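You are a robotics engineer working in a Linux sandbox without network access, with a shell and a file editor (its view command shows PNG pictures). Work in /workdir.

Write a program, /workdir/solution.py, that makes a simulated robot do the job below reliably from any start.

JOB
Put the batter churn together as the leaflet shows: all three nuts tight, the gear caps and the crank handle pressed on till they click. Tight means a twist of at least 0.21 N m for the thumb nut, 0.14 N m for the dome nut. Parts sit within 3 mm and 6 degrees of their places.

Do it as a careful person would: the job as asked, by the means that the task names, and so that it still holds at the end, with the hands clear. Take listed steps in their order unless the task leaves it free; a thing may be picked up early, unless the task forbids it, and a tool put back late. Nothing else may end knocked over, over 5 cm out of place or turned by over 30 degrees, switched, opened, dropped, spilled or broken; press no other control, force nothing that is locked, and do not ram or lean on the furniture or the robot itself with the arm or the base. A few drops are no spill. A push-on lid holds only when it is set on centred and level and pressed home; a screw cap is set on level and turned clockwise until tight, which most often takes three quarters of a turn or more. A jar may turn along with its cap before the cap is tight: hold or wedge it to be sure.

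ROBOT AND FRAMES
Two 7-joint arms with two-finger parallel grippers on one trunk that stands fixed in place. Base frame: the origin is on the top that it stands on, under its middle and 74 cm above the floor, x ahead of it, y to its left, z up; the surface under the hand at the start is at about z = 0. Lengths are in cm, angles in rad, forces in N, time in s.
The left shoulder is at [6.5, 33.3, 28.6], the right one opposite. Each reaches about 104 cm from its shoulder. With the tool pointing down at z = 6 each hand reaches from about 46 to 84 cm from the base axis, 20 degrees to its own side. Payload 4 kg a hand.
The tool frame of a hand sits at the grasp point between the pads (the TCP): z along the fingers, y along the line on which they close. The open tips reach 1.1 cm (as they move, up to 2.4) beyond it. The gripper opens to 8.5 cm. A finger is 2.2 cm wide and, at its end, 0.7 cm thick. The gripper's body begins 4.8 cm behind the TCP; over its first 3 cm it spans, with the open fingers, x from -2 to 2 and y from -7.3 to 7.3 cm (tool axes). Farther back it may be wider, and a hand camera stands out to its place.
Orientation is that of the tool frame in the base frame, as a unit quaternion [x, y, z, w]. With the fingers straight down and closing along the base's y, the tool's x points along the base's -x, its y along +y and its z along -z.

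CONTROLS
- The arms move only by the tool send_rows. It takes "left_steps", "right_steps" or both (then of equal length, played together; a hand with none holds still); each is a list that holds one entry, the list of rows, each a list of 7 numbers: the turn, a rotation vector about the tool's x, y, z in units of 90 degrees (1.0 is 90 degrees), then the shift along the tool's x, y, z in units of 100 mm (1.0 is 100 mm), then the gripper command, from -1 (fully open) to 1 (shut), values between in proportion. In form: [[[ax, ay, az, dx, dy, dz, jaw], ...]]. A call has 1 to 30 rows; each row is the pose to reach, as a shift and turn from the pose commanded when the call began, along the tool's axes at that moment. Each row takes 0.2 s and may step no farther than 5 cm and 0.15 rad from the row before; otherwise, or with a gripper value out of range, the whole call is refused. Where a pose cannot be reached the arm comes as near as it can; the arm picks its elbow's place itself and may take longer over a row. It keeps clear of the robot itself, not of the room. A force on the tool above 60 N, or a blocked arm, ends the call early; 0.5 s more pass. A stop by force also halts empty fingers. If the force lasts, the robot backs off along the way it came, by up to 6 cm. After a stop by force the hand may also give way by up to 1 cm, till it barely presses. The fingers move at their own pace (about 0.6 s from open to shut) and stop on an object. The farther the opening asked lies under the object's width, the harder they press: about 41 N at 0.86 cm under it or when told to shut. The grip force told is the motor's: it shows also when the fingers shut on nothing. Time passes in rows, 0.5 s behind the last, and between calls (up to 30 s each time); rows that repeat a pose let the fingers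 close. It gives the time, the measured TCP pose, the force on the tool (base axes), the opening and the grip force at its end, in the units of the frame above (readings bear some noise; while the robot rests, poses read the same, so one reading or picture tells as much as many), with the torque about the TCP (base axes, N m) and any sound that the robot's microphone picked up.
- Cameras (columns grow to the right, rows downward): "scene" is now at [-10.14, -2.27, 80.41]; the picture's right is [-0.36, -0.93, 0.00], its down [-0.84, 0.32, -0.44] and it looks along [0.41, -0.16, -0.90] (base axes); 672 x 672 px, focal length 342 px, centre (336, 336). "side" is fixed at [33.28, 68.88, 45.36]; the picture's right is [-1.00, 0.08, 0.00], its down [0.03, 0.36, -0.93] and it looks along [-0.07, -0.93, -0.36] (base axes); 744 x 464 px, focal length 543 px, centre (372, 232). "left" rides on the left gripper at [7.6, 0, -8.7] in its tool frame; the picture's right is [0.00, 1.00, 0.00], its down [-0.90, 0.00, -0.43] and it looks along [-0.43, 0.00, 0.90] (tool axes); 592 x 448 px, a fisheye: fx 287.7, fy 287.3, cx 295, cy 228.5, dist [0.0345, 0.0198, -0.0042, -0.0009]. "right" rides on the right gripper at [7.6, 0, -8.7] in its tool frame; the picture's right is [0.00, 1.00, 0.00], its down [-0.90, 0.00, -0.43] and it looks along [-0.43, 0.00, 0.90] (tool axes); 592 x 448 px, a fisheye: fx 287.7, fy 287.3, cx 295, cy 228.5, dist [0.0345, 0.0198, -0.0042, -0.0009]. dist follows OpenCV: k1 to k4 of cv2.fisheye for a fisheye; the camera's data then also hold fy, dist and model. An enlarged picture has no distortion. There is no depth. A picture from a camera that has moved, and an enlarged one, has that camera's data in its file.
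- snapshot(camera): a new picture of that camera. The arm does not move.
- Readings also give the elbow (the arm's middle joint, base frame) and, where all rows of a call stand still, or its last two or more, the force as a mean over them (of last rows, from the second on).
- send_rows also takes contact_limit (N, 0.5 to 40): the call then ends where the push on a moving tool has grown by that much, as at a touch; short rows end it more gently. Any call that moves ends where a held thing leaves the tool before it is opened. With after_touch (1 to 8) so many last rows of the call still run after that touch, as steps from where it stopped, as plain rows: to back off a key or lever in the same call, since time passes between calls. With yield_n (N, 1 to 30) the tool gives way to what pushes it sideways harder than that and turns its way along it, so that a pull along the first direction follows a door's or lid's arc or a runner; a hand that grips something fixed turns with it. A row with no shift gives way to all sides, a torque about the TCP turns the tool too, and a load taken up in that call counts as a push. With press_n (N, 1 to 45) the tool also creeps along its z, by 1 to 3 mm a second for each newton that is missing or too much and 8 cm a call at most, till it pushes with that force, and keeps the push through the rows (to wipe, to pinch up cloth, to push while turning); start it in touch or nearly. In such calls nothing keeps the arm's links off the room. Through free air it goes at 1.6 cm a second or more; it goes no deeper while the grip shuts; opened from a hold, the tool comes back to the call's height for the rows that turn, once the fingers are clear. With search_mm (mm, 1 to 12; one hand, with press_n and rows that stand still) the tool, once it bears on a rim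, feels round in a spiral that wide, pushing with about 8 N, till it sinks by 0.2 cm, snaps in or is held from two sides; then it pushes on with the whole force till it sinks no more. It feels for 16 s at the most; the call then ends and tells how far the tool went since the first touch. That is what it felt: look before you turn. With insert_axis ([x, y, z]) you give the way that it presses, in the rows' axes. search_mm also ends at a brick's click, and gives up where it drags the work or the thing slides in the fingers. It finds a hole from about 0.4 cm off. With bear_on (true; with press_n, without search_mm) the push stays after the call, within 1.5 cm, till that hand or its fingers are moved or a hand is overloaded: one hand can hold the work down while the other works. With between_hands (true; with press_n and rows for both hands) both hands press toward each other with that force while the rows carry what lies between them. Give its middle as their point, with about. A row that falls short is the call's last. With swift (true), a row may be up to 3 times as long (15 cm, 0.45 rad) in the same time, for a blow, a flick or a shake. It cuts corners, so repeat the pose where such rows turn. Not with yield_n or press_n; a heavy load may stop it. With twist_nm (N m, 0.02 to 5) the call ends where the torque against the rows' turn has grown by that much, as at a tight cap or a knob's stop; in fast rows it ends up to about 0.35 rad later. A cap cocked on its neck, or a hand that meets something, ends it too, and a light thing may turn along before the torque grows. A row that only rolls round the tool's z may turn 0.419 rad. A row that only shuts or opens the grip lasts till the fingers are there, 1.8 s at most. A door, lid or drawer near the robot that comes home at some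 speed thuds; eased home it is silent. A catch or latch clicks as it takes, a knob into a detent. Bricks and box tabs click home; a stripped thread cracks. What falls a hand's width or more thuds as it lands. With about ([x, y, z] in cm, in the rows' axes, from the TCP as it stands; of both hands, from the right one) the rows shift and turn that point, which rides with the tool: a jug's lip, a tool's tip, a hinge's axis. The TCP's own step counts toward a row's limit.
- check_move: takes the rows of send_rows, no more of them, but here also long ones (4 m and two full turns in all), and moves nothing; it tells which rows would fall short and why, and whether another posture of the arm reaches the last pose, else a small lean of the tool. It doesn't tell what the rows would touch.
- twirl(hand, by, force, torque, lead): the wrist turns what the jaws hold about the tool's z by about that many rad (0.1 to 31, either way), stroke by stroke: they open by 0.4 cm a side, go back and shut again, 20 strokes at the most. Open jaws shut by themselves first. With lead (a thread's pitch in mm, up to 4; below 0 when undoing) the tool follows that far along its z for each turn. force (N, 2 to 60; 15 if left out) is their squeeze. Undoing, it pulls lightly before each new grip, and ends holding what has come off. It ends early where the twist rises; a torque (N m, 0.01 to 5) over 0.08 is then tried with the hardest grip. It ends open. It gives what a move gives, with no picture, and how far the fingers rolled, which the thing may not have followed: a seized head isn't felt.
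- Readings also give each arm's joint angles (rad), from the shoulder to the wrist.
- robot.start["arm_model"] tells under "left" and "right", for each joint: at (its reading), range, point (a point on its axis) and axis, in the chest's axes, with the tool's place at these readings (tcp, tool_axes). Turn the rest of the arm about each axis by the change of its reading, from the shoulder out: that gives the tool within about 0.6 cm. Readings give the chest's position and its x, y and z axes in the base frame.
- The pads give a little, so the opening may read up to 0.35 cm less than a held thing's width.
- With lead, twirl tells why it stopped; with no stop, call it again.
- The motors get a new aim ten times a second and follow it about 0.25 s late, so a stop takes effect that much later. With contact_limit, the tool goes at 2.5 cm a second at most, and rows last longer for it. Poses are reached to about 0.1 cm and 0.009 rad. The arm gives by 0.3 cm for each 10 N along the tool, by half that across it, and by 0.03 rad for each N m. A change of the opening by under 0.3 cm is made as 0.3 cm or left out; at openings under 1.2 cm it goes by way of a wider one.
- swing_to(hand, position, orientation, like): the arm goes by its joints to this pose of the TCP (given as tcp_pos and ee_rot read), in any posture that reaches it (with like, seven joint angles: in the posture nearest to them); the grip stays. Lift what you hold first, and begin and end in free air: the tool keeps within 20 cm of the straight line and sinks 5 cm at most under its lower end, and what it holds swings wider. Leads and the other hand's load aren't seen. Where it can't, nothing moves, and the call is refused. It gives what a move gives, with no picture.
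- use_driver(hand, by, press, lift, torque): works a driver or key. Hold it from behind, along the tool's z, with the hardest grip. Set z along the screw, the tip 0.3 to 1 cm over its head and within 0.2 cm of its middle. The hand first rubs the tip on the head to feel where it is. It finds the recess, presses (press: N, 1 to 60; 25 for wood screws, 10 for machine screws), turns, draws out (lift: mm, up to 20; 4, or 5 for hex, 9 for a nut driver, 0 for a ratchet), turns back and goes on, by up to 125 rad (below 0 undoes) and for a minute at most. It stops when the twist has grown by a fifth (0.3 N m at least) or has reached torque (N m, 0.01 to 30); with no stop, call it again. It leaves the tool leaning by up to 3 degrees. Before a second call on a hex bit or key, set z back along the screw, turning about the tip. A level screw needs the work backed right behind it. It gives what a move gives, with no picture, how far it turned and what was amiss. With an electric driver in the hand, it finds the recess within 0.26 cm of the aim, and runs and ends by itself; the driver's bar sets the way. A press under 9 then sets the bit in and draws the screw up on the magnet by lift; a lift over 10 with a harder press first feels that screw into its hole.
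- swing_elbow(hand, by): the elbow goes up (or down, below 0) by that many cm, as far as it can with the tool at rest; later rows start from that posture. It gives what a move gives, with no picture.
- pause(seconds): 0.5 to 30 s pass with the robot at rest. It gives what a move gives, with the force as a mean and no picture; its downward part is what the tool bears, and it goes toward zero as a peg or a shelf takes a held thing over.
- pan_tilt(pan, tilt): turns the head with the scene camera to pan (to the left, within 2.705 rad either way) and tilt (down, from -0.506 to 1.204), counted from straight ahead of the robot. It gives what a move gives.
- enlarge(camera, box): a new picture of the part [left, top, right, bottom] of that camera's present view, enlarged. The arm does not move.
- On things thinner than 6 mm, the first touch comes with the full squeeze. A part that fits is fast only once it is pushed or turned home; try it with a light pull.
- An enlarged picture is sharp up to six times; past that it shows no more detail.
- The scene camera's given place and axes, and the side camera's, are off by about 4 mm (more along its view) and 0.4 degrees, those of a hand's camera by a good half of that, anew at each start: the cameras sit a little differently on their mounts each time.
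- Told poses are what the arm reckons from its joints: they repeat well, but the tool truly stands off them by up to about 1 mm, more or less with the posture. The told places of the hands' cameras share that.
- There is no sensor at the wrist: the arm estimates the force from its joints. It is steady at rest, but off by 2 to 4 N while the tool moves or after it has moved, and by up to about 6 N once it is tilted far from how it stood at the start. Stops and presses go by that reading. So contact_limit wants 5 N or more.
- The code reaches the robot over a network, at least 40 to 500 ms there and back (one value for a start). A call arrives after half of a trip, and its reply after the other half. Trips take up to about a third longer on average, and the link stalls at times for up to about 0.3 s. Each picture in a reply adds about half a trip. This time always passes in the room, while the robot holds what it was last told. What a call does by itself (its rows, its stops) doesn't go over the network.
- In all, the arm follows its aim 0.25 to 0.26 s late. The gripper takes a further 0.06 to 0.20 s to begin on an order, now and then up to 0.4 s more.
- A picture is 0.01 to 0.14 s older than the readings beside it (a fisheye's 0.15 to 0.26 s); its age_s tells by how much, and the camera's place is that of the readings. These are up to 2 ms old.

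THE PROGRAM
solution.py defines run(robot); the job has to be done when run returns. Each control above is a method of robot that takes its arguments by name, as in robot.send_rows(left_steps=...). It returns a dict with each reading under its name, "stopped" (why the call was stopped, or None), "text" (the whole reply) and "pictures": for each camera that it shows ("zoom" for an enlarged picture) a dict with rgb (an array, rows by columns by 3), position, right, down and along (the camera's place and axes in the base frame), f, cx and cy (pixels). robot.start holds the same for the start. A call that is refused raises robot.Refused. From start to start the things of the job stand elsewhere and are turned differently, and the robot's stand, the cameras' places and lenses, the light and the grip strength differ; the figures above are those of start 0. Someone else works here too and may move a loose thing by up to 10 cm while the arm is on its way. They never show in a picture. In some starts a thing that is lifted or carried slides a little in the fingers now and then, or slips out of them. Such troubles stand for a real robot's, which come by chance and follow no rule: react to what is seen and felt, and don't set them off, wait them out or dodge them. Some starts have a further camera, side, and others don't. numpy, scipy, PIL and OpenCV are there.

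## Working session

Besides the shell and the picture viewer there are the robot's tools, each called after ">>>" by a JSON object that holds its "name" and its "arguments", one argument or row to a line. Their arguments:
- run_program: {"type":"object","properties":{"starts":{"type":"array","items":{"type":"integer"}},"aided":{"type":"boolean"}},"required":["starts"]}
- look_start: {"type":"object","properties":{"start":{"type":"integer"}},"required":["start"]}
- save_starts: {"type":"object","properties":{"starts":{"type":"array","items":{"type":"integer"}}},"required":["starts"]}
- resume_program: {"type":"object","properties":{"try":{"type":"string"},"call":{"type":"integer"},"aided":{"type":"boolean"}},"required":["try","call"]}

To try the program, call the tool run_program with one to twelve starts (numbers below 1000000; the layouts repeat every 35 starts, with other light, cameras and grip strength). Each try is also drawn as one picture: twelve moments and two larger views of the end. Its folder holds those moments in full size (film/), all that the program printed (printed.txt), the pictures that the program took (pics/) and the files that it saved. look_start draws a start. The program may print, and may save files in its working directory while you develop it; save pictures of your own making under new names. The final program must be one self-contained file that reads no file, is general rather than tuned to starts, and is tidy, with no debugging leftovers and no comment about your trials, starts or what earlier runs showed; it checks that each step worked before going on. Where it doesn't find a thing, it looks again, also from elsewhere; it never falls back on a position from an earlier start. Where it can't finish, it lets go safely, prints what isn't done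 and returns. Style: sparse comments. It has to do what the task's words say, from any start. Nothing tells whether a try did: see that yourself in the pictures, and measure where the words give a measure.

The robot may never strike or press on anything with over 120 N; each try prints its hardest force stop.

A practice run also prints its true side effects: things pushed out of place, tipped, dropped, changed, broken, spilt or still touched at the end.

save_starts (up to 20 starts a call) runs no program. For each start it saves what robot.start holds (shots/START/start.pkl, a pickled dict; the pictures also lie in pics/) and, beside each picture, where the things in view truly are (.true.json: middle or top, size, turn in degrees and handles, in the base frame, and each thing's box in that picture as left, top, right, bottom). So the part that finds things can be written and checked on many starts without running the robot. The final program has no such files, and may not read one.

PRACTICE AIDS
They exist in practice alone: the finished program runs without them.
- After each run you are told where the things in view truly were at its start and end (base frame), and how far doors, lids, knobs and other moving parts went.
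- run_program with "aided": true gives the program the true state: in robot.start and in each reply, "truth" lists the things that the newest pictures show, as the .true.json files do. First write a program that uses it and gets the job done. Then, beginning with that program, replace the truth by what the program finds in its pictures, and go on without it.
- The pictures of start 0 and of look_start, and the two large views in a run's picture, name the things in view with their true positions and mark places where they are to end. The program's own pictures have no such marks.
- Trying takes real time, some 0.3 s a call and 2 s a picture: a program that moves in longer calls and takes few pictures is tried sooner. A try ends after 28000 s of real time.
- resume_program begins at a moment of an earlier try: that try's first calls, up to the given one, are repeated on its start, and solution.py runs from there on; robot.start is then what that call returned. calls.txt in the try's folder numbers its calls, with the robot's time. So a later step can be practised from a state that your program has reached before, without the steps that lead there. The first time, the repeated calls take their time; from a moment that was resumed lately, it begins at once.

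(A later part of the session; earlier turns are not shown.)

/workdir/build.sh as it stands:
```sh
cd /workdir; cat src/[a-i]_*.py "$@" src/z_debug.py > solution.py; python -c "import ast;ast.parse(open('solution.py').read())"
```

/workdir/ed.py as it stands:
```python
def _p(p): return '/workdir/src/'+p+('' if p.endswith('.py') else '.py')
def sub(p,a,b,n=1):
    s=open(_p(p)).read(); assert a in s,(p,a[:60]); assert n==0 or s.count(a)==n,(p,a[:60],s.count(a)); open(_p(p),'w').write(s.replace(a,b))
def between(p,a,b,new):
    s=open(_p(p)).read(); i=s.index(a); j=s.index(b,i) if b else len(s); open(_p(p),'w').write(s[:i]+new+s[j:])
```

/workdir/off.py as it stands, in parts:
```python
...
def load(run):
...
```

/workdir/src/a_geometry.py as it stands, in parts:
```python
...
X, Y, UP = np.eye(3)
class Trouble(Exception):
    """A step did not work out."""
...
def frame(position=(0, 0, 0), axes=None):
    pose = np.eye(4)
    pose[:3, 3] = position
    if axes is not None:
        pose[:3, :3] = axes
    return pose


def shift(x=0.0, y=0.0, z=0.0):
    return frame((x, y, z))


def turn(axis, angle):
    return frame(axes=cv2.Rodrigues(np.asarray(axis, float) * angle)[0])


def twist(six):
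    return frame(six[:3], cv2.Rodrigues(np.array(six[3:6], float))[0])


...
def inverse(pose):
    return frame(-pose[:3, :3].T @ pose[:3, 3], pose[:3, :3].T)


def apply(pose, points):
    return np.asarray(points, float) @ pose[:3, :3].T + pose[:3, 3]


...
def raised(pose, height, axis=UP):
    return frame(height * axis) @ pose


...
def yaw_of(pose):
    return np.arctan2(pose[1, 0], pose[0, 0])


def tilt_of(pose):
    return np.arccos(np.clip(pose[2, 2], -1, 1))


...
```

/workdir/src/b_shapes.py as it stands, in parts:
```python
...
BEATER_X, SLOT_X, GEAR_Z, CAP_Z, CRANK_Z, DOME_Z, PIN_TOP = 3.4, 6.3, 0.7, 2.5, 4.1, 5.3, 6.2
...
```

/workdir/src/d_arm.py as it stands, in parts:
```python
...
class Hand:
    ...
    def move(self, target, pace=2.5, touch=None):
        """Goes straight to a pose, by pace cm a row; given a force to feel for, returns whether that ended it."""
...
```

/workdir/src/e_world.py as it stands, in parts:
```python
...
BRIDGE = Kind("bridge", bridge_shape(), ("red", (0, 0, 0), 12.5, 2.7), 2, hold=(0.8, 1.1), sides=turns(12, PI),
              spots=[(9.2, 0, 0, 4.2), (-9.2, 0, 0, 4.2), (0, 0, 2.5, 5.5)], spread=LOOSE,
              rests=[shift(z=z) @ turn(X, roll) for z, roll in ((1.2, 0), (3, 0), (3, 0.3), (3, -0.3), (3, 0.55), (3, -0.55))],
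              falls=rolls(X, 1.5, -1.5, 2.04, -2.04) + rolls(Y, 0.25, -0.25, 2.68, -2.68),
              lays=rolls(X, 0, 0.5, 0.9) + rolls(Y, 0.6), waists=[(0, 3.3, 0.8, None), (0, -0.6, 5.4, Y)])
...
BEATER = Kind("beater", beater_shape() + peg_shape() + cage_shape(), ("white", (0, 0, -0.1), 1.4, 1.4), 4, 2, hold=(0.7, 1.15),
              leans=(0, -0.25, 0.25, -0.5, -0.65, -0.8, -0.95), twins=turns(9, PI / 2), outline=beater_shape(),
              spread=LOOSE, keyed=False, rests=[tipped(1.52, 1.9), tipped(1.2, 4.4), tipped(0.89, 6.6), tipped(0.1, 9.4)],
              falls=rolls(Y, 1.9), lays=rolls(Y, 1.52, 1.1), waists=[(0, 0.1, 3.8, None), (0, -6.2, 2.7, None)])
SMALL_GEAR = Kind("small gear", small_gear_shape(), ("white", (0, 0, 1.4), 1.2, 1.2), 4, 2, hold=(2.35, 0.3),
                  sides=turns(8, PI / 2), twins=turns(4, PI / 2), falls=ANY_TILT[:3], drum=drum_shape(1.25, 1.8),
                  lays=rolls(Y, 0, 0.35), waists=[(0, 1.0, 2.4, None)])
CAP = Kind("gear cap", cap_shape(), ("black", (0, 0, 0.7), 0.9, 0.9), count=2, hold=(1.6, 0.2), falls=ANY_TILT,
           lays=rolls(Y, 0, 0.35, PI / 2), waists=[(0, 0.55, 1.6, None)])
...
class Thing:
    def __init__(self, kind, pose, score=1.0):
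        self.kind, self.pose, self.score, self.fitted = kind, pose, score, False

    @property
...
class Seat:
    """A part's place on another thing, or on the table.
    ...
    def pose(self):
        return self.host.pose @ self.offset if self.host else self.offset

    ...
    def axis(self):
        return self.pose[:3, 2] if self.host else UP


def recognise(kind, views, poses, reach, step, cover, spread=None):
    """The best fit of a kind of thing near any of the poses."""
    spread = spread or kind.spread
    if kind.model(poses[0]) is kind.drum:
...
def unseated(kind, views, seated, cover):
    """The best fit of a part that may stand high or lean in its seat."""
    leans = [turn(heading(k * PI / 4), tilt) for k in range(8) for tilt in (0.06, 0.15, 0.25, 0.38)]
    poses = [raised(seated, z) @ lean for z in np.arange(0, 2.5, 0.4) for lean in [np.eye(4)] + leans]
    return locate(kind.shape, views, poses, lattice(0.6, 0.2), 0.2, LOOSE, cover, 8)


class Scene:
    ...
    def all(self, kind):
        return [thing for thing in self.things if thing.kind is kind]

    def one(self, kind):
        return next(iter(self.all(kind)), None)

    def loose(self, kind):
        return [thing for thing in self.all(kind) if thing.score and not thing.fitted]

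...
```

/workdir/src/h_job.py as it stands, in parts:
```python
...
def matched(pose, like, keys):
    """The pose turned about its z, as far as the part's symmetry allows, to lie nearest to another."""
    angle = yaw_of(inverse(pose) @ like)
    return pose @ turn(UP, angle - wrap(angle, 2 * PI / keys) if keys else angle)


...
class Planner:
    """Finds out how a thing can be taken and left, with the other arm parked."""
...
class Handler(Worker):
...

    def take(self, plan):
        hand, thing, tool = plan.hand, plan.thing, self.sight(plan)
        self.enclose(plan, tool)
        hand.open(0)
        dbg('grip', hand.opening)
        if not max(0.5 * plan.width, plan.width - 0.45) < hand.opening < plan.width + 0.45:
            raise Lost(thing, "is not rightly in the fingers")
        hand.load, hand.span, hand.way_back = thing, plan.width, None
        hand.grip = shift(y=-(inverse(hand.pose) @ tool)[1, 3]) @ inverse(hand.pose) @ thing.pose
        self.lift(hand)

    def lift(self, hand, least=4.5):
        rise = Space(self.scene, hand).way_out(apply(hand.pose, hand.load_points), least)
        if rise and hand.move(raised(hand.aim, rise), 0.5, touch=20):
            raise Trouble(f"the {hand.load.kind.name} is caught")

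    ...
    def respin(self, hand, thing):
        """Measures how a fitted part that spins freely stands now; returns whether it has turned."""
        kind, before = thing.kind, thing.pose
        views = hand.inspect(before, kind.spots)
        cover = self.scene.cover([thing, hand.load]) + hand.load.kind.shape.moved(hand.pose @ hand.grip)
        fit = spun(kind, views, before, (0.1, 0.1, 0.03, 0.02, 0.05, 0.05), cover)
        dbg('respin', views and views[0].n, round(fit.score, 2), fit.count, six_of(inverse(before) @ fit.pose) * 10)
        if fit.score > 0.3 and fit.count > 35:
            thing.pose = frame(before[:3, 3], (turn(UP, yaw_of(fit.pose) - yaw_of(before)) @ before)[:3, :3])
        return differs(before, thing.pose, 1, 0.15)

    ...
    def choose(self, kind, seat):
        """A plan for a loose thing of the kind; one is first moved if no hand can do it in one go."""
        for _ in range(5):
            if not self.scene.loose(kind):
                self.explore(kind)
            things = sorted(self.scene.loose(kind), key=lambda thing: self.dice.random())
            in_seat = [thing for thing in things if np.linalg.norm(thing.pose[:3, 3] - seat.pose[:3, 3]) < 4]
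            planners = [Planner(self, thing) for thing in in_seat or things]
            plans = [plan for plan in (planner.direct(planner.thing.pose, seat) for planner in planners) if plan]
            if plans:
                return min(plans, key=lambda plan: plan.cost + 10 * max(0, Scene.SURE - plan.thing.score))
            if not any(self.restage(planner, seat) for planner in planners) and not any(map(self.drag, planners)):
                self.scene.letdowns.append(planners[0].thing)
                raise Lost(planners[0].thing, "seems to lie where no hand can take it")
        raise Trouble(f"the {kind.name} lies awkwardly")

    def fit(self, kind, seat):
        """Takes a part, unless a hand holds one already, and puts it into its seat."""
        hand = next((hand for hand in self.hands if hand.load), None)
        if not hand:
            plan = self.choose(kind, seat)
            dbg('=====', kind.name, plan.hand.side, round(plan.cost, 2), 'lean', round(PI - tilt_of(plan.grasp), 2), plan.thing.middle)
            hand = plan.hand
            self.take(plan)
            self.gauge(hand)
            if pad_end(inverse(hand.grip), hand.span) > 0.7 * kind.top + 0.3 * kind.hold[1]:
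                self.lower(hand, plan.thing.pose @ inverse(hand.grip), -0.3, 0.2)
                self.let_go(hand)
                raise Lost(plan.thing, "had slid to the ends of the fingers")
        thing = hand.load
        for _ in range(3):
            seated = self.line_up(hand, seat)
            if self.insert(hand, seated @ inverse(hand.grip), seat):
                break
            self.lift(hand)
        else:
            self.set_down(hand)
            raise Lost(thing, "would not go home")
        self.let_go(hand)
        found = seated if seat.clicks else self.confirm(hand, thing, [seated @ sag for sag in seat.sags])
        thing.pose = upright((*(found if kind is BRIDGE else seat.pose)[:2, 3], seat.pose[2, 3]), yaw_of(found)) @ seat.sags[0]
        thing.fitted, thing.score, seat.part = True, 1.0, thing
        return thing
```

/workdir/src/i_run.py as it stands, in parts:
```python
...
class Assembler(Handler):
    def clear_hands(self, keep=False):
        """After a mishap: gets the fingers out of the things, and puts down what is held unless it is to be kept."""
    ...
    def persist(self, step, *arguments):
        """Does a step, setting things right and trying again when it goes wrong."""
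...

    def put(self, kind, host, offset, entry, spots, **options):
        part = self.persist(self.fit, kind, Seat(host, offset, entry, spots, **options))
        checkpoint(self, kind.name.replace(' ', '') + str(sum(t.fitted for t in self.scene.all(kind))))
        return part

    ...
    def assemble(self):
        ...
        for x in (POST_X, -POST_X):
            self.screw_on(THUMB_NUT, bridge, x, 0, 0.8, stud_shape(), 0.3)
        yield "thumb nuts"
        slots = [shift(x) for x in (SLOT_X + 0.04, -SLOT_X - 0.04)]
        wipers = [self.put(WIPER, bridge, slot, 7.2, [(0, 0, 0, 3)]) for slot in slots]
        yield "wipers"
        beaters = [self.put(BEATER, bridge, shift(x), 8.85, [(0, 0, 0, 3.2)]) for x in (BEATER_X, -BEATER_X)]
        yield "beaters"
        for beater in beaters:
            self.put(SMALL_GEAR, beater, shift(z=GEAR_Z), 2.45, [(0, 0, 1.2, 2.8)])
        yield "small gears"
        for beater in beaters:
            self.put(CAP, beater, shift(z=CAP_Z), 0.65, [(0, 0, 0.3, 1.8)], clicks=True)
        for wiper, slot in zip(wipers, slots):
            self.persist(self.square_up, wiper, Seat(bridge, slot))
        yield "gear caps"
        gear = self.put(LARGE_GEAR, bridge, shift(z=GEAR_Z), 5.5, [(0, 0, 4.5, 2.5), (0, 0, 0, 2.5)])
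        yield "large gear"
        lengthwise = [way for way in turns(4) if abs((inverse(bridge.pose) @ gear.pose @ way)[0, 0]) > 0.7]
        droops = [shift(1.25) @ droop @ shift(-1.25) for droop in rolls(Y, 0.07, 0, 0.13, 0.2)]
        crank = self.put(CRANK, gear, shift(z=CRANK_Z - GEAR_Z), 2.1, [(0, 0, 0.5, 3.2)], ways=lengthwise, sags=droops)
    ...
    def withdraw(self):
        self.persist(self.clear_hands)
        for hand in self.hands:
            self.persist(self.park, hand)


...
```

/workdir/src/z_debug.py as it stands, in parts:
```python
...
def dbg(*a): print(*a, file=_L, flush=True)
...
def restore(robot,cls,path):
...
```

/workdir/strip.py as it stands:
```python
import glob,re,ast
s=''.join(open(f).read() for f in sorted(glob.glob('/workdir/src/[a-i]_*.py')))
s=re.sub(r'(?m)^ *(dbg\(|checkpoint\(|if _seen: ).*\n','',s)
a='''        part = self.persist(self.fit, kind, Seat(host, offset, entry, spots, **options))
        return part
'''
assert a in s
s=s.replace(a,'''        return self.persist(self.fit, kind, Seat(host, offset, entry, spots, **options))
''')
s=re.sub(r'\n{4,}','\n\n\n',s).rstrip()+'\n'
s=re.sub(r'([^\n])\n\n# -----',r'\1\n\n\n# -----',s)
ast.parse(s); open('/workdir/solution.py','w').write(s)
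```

View /workdir/pics/m.png

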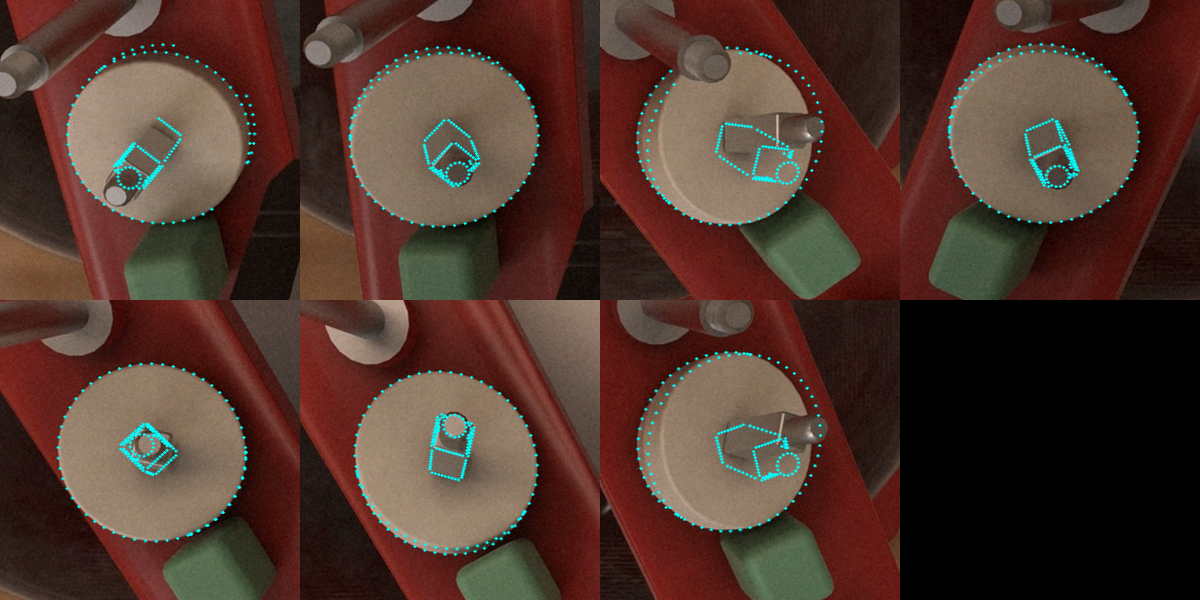

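```bash
cd /workdir; cat > e17.py <<'E'
from ed import *
sub('h_job','''        if fit.score > 0.3 and fit.count > 35:
            thing.pose = frame(before[:3, 3], (turn(UP, yaw_of(fit.pose) - yaw_of(before)) @ before)[:3, :3])
''','''        if fit.score > 0.4 and fit.count > 35:
            thing.pose = frame(before[:3, 3], (turn(UP, yaw_of(fit.pose) - yaw_of(before)) @ before)[:3, :3])
        elif kind is BEATER and fit.count > 35:
            fit = unseated(kind, views, before, cover)
            dbg('unseated', round(fit.score, 2), tilt_of(fit.pose))
            if fit.score > 0.5 and tilt_of(fit.pose) > 0.1:
                thing.pose, thing.fitted = fit.pose, False
            raise Trouble("a beater does not seem to sit in its place")
''')
sub('h_job','''    def take(self, plan):
''','''    def take(self, plan, seat=None):
        """Picks a thing up; one that leans in its seat is first set straight."""
''')
sub('h_job','''@ inverse(hand.pose) @ thing.pose
        self.lift(hand)
''','''@ inverse(hand.pose) @ thing.pose
        if seat and seat.entry > 3 and seat.holds(thing):
            straight = matched(seat.pose, thing.pose, thing.kind.keys)
            hand.move(raised(straight, thing.pose[2, 3] - straight[2, 3] + 0.5) @ inverse(hand.grip), 0.2, touch=12)
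        self.lift(hand)
''')
sub('h_job','''            in_seat = [thing for thing in things if np.linalg.norm(thing.pose[:3, 3] - seat.pose[:3, 3]) < 4]
            planners = [Planner(self, thing) for thing in in_seat or things]
''','''            planners = [Planner(self, thing) for thing in list(filter(seat.holds, things)) or things]
''')
sub('h_job','''            self.take(plan)
''','''            self.take(plan, seat)
''')
sub('h_job','''        thing.fitted, thing.score, seat.part = True, 1.0, thing
''','''        thing.fitted, thing.score, thing.seat, seat.part = True, 1.0, seat, thing
''')
sub('e_world','''        self.kind, self.pose, self.score, self.fitted = kind, pose, score, False
''','''        self.kind, self.pose, self.score = kind, pose, score
        self.fitted, self.seat = False, None
''')
sub('e_world','''        return self.pose[:3, 2] if self.host else UP
''','''        return self.pose[:3, 2] if self.host else UP

    def holds(self, thing):
        """Whether a thing is in this place, if only half way or askew."""
        return np.linalg.norm(thing.pose[:3, 3] - self.pose[:3, 3]) < 4
''')
sub('i_run','''    def put(self, kind, host, offset, entry, spots, **options):
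        part = self.persist(self.fit, kind,''','''    def mount(self, kind, seat):
        """Fits a part, after putting back what it goes on if that has come loose."""
        if not seat.host.fitted:
            if any(hand.load and hand.load.kind is kind for hand in self.hands):
                self.clear_hands()
            seat.host = self.fit(seat.host.kind, seat.host.seat)
        return self.fit(kind, seat)

    def put(self, kind, host, offset, entry, spots, **options):
        part = self.persist(self.mount, kind,''')
sub('i_run','''        for beater in beaters:
            self.put(SMALL_GEAR, beater, shift(z=GEAR_Z), 2.45, [(0, 0, 1.2, 2.8)])
        yield "small gears"
        for beater in beaters:
            self.put(CAP, beater, shift(z=CAP_Z)''','''        gears = [self.put(SMALL_GEAR, beater, shift(z=GEAR_Z), 2.45, [(0, 0, 1.2, 2.8)]) for beater in beaters]
        yield "small gears"
        for gear in gears:
            self.put(CAP, gear.seat.host, shift(z=CAP_Z)''')
E
python e17.py; sed -i 's/self.persist(self.fit, kind, Seat/self.persist(self.mount, kind, Seat/g' strip.py
cat > src/x_test.py <<'E'
def run(robot):
    w=restore(robot,Assembler,'032_start179/ck_smallgear1.pkl')
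    bridge=w.scene.one(BRIDGE)
    b=[t for t in w.scene.all(BEATER) if t.pose[0,3]<26][0]
    b.seat=Seat(bridge, shift(np.sign(apply(inverse(bridge.pose),b.pose[:3,3])[0])*BEATER_X), 8.85, [(0, 0, 0, 3.2)])
    h=w.left; h.jaw=1.0; h.load=w.scene.loose(SMALL_GEAR)[0]; h.span=2.35; h.grip=twist(np.array([-0.178, -0.025, 2.77, -0.874, 2.874, -0.059]))
    g=w.put(SMALL_GEAR, b, shift(z=GEAR_Z), 2.45, [(0, 0, 1.2, 2.8)])
    w.put(CAP, g.seat.host, shift(z=CAP_Z), 0.65, [(0, 0, 0.3, 1.8)], clicks=True)
    w.withdraw()
E
sh build.sh src/x_test.py; sed -n 536,539p runs/032_start179/calls.txt
```

```text
536 1524.3 s send_rows
537 1541.6 s send_rows
538 1544.3 s send_rows
539 1546.7 s swing_to
```

>>> {"name": "resume_program", "arguments": {
  "try": "032_start179",
  "call": 538,
  "aided": true
}}

```text
start 179: the program ran to its end; ended at 1813 s after 119 calls; force stops 0; side effects: none; picture: runs/033_start179/film.png
truly, at the start (base frame, cm): churn foot middle [26.5, 6.7, 6.3], turned 11.0 degrees; steel mixing bowl middle [44.6, 44.7, 3.8], turned -69.0 degrees; churn bridge middle [21.1, 33.0, 3.7], turned 88.0 degrees; wire beater middle [48.1, 22.8, 1.8], turned 127.0 degrees; bowl wiper middle [45.3, -29.3, 5.3], turned -90.0 degrees; small gear middle [24.7, -13.0, 1.3], turned -102.0 degrees; wire beater middle [59.9, -21.6, 1.6], turned 161.0 degrees; bowl wiper middle [45.3, -34.8, 5.3], turned -90.0 degrees; small gear middle [23.5, -18.4, 1.3], turned -102.0 degrees; large gear middle [30.5, -25.9, 2.7], turned -102.0 degrees; crank arm middle [26.4, -34.2, 1.7], turned -102.0 degrees; gear cap middle [29.9, -14.0, 1.1], turned -102.0 degrees; thumb nut middle [22.4, -23.9, 1.0], turned -102.0 degrees; gear cap middle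 [28.8, -18.9, 1.1], turned -102.0 degrees; thumb nut middle [21.2, -29.6, 1.0], turned -102.0 degrees; crank handle middle [20.1, -35.1, 2.2], turned -102.0 degrees
truly, at the end (base frame, cm): churn foot middle [26.5, 6.7, 6.3], turned 11.0 degrees; steel mixing bowl middle [26.4, 6.7, 5.2], turned -137.0 degrees; churn bridge middle [26.5, 6.6, 13.9], turned 11.0 degrees; wire beater middle [29.9, 7.2, 8.5], turned -124.0 degrees; bowl wiper middle [32.7, 7.8, 8.9], turned -169.0 degrees; small gear middle [23.1, 6.0, 13.0], turned -134.0 degrees; wire beater middle [23.1, 5.9, 8.5], turned 135.0 degrees; bowl wiper middle [20.2, 5.5, 8.9], turned 11.0 degrees; small gear middle [29.8, 7.2, 13.0], turned -124.0 degrees; large gear middle [30.5, -25.9, 2.7], turned -102.0 degrees; crank arm middle [26.4, -34.2, 1.7], turned -102.0 degrees; gear cap middle [29.9, -14.0, 1.1], turned -102.0 degrees; thumb nut middle [15.9, 4.7, 12.0], turned -135.0 degrees; gear cap middle [23.1, 5.9, 14.6], turned -94.0 degrees; thumb nut middle [37.1, 8.7, 12.0], turned -104.0 degrees; crank handle middle [20.1, -35.1, 2.2], turned -102.0 degrees
Setting right: a beater does not seem to sit in its place.
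```

```bash
cd /workdir; grep -v "#settle\|^  small\|^  large" runs/033_start179/log.txt | cut -c1-150 | grep -v "swing\|j0\.[0-9]" | head -64
```

```text
held 2 27/20 28/21 84/71 38/31 2 [-0.46 -0.28  0.23 -0.38 -0.03  2.34] grip [-0.178, -0.025, 2.77, -0.874, 2.874, -0.059]
held 3 85/75 87/78 86/78 86/77 0 [-0.13 -0.11 -0.03 -0.    0.    0.  ] grip [-0.213, -0.021, 2.785, -1.208, 2.754, -0.088]
track 4 0.45 292 [-0.04 -0.01 -0.12 -0.01  0.01  0.15]
respin 5 0.29 158 [-0.19  0.68  0.01  0.21 -0.44  2.6 ]
unseated 0.68 0.4011967666858598
TROUBLE a beater does not seem to sit in its place
   #10 t1566 l send_ 6r j1.00 {'contact_limit': 7} [32.87, -5.93, 4.1] F [1.0, -0.3, -1.3] w 2.21 37.8   
   #11 t1571 l send_ 17r j1.00 {'contact_limit': 6} [32.87, -5.92, 2.75] F [0.7, 0.5, -0.9] w 2.21 37.7  STOP row 17 (left hand): touch 
LEFT 12 small gear [33.0, -6.0, 0.9] -90.0 0
===== beater right 1.65 lean 0.0 [22.59  7.02  9.42]
far beater 6 0.69 262 [-0.01 -0.07  0.08 -0.01 -0.01  0.02]
near 7 0.67 440 0.69 [23.11  6.03 12.15] tilt 0.412
   #26 t1604 r send_ 1r j1.00  [23.67, 4.76, 15.36] F [0.9, -0.5, 2.0] w 0.96 38.0   
grip 0.96
   #27 t1606 r send_ 8r j1.00 {'contact_limit': 12} [23.11, 5.88, 16.07] F [0.1, -0.9, 1.2] w 0.96 38.0   
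   #28 t1612 r send_ 30r j1.00 {'contact_limit': 20} [23.15, 5.9, 30.87] F [-1.2, -1.1, -1.6] w 0.96 37.4   
   #29 t1613 r send_ 1r j1.00 {'contact_limit': 20} [23.14, 5.92, 31.36] F [0.2, -0.7, -1.7] w 0.96 37.8   
held 8 47/40 51/43 42/33 34/25 0 [ 0.03  0.27  0.01  0.01 -0.   -0.01] grip [-0.008, -0.005, 3.495, -2.902, -1.202, -0.003]
held 9 45/41 50/45 40/34 32/22 1 [ 0.17  0.06  0.05 -0.02 -0.1   0.65] grip [-0.001, 0.012, 3.465, -2.902, -1.202, -0.005]
track 10 0.54 463 [ 1.18  1.02 -0.11 -0.01 -0.   -0.1 ]
   #37 t1629 r send_ 5r j1.00  [23.23, 6.13, 25.83] F [1.0, -2.0, 1.1] w 0.96 37.9   
seat 11 0.66 205 [-0.72 -0.86 -0.42  0.01 -0.   -0.03]
   #40 t1632 r send_ 1r j1.00  [23.09, 5.98, 24.29] F [0.2, -0.6, 0.8] w 0.96 38.0   
   #41 t1634 r send_ 5r j1.00  [23.12, 6.03, 23.97] F [-0.1, -1.3, 1.1] w 0.96 37.6   
   #42 t1638 r send_ 18r j1.00 {'contact_limit': 7} [23.09, 6.03, 22.47] F [-0.5, -0.6, 1.4] w 0.96 37.9   
   #43 t1642 r send_ 18r j1.00 {'contact_limit': 7} [23.08, 6.0, 16.27] F [-0.1, 0.6, 1.1] w 0.96 38.2   
   #44 t1647 r send_ 21r j1.00 {'contact_limit': 7} [23.1, 5.99, 14.92] F [-0.1, -2.0, 3.2] w 0.96 37.7  STOP row 20 (right hand): touch 
lowered 0.1 [-0.02 -0.07]
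LEFT 45 wire beater [23.1, 6.0, 8.5] 134.0 0
confirm 13 0.66 0.36 139 [-0.44  0.05  0.18  0.04 -0.01  0.  ] [23.12  6.02 11.38]
   #51 t1664 r send_ 1r j-1.00  [27.69, -5.55, 27.98] F [-0.1, 0.1, 0.3] w 8.48 0.0   
vantage 1 right [27.69 -5.55 27.98] lacking []
 FOUND small gear [33.1 -6.   1. ] 0.84 err [0.07 0.04 0.08] tilt 0/0 yaw 90/-90.0
===== small gear right 2.48 lean 0.0 [33.07 -5.96  0.98]
far small gear 16 0.9 96 [-0.02  0.06  0.03  0.   -0.   -0.  ]
near 17 0.9 192 0.91 [33.02 -5.98  0.03] tilt 0.001
   #64 t1700 r send_ 1r j1.00  [33.0, -5.95, 2.74] F [1.4, -0.9, 2.7] w 2.24 37.8   
grip 2.24
   #65 t1702 r send_ 10r j1.00 {'contact_limit': 20} [33.07, -5.98, 7.19] F [-0.2, -1.4, -1.3] w 2.24 37.9   
held 18 64/59 67/61 69/64 69/64 0 [-0.01  0.14  0.    0.    0.   -0.  ] grip [-0.024, -0.004, 2.713, -3.125, 0.31, 0.004]
held 19 67/56 72/63 75/64 75/64 1 [0.14 0.19 0.07 0.01 0.12 0.03] grip [-0.013, 0.018, 2.694, -3.125, 0.31, 0.004]
track 20 0.51 359 [-0.82  0.   -0.22 -0.01 -0.   -0.04]
respin 21 0.75 143 [ 0.99 -0.29 -0.12  0.07 -0.1   0.32]
   #74 t1718 r send_ 5r j1.00  [19.61, 6.1, 17.81] F [0.9, -2.6, 1.0] w 2.24 38.0   
seat 22 0.75 315 [ 0.73 -0.67 -0.52  0.01 -0.   -0.13]
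   #77 t1722 r send_ 2r j1.00  [23.14, 6.02, 17.81] F [-1.3, -0.7, -0.1] w 2.24 37.8   
   #78 t1724 r send_ 5r j1.00  [23.18, 5.99, 17.5] F [0.2, -0.9, 1.0] w 2.24 38.0   
   #79 t1725 r send_ 5r j1.00  [23.14, 6.01, 17.51] F [1.2, -0.6, 2.0] w 2.24 37.5   
   #80 t1732 r send_ 30r j1.00 {'contact_limit': 7} [23.11, 6.02, 14.88] F [1.2, -0.3, 2.7] w 2.24 37.5   
   #81 t1734 r send_ 5r j1.00 {'contact_limit': 7} [23.13, 6.06, 14.85] F [1.2, -0.6, 3.4] w 2.24 38.2  STOP row 5 (right hand): touch 
lowered 0.12 [0.05 0.37]
LEFT 82 small gear [23.1, 6.0, 13.0] -135.0 0
confirm 24 0.87 0.87 85 [-0.03  0.56  0.89  0.   -0.02  0.  ] [23.08  6.02 12.14]
CHECKPOINT smallgear2 call 85 real 1269
===== gear cap left 3.35 lean 0.15 [ 28.59 -18.84   1.02]
far gear cap 25 0.91 69 [ 0.26 -0.12 -0.04 -0.    0.   -0.  ]
near 26 0.87 135 0.92 [ 28.83 -18.96   0.42] tilt 0.001
   #99 t1775 l send_ 1r j1.00  [28.83, -18.81, 3.15] F [0.8, -0.2, -2.0] w 1.56 37.8   
grip 1.56
   #100 t1777 l send_ 9r j1.00 {'contact_limit': 20} [28.8, -18.79, 7.63] F [0.2, -0.6, -1.9] w 1.56 37.8   
held 27 79/72 80/74 60/50 73/64 0 [ 0.03 -0.19  0.01 -0.   -0.    0.  ] grip [-0.271, -0.004, 2.722, -2.267, 2.019, -0.17]
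held 28 30/19 77/67 58/52 67/60 1 [ 0.59 -0.12  0.1  -0.01 -0.04 -0.  ] grip [-0.257, -0.02, 2.715, -2.267, 2.019, -0.17]
track 29 0.5 405 [-0.13 -1.64 -0.39 -0.01  0.01 -0.  ]
   #108 t1790 l send_ 4r j1.00  [23.05, 6.07, 20.79] F [0.5, 0.5, -0.5] w 1.56 38.3   
```

```bash
cd /workdir; rm -rf src_bak9; cp -r src src_bak9; python strip.py; python -c "import solution"; grep -n "dbg\|checkpoint\|_seen\b\|truth\|open(" solution.py | grep -v "\.open(\|def open" ; cp solution.py final_v2.py; awk 'length>130' solution.py
```

```text
(no output)
```

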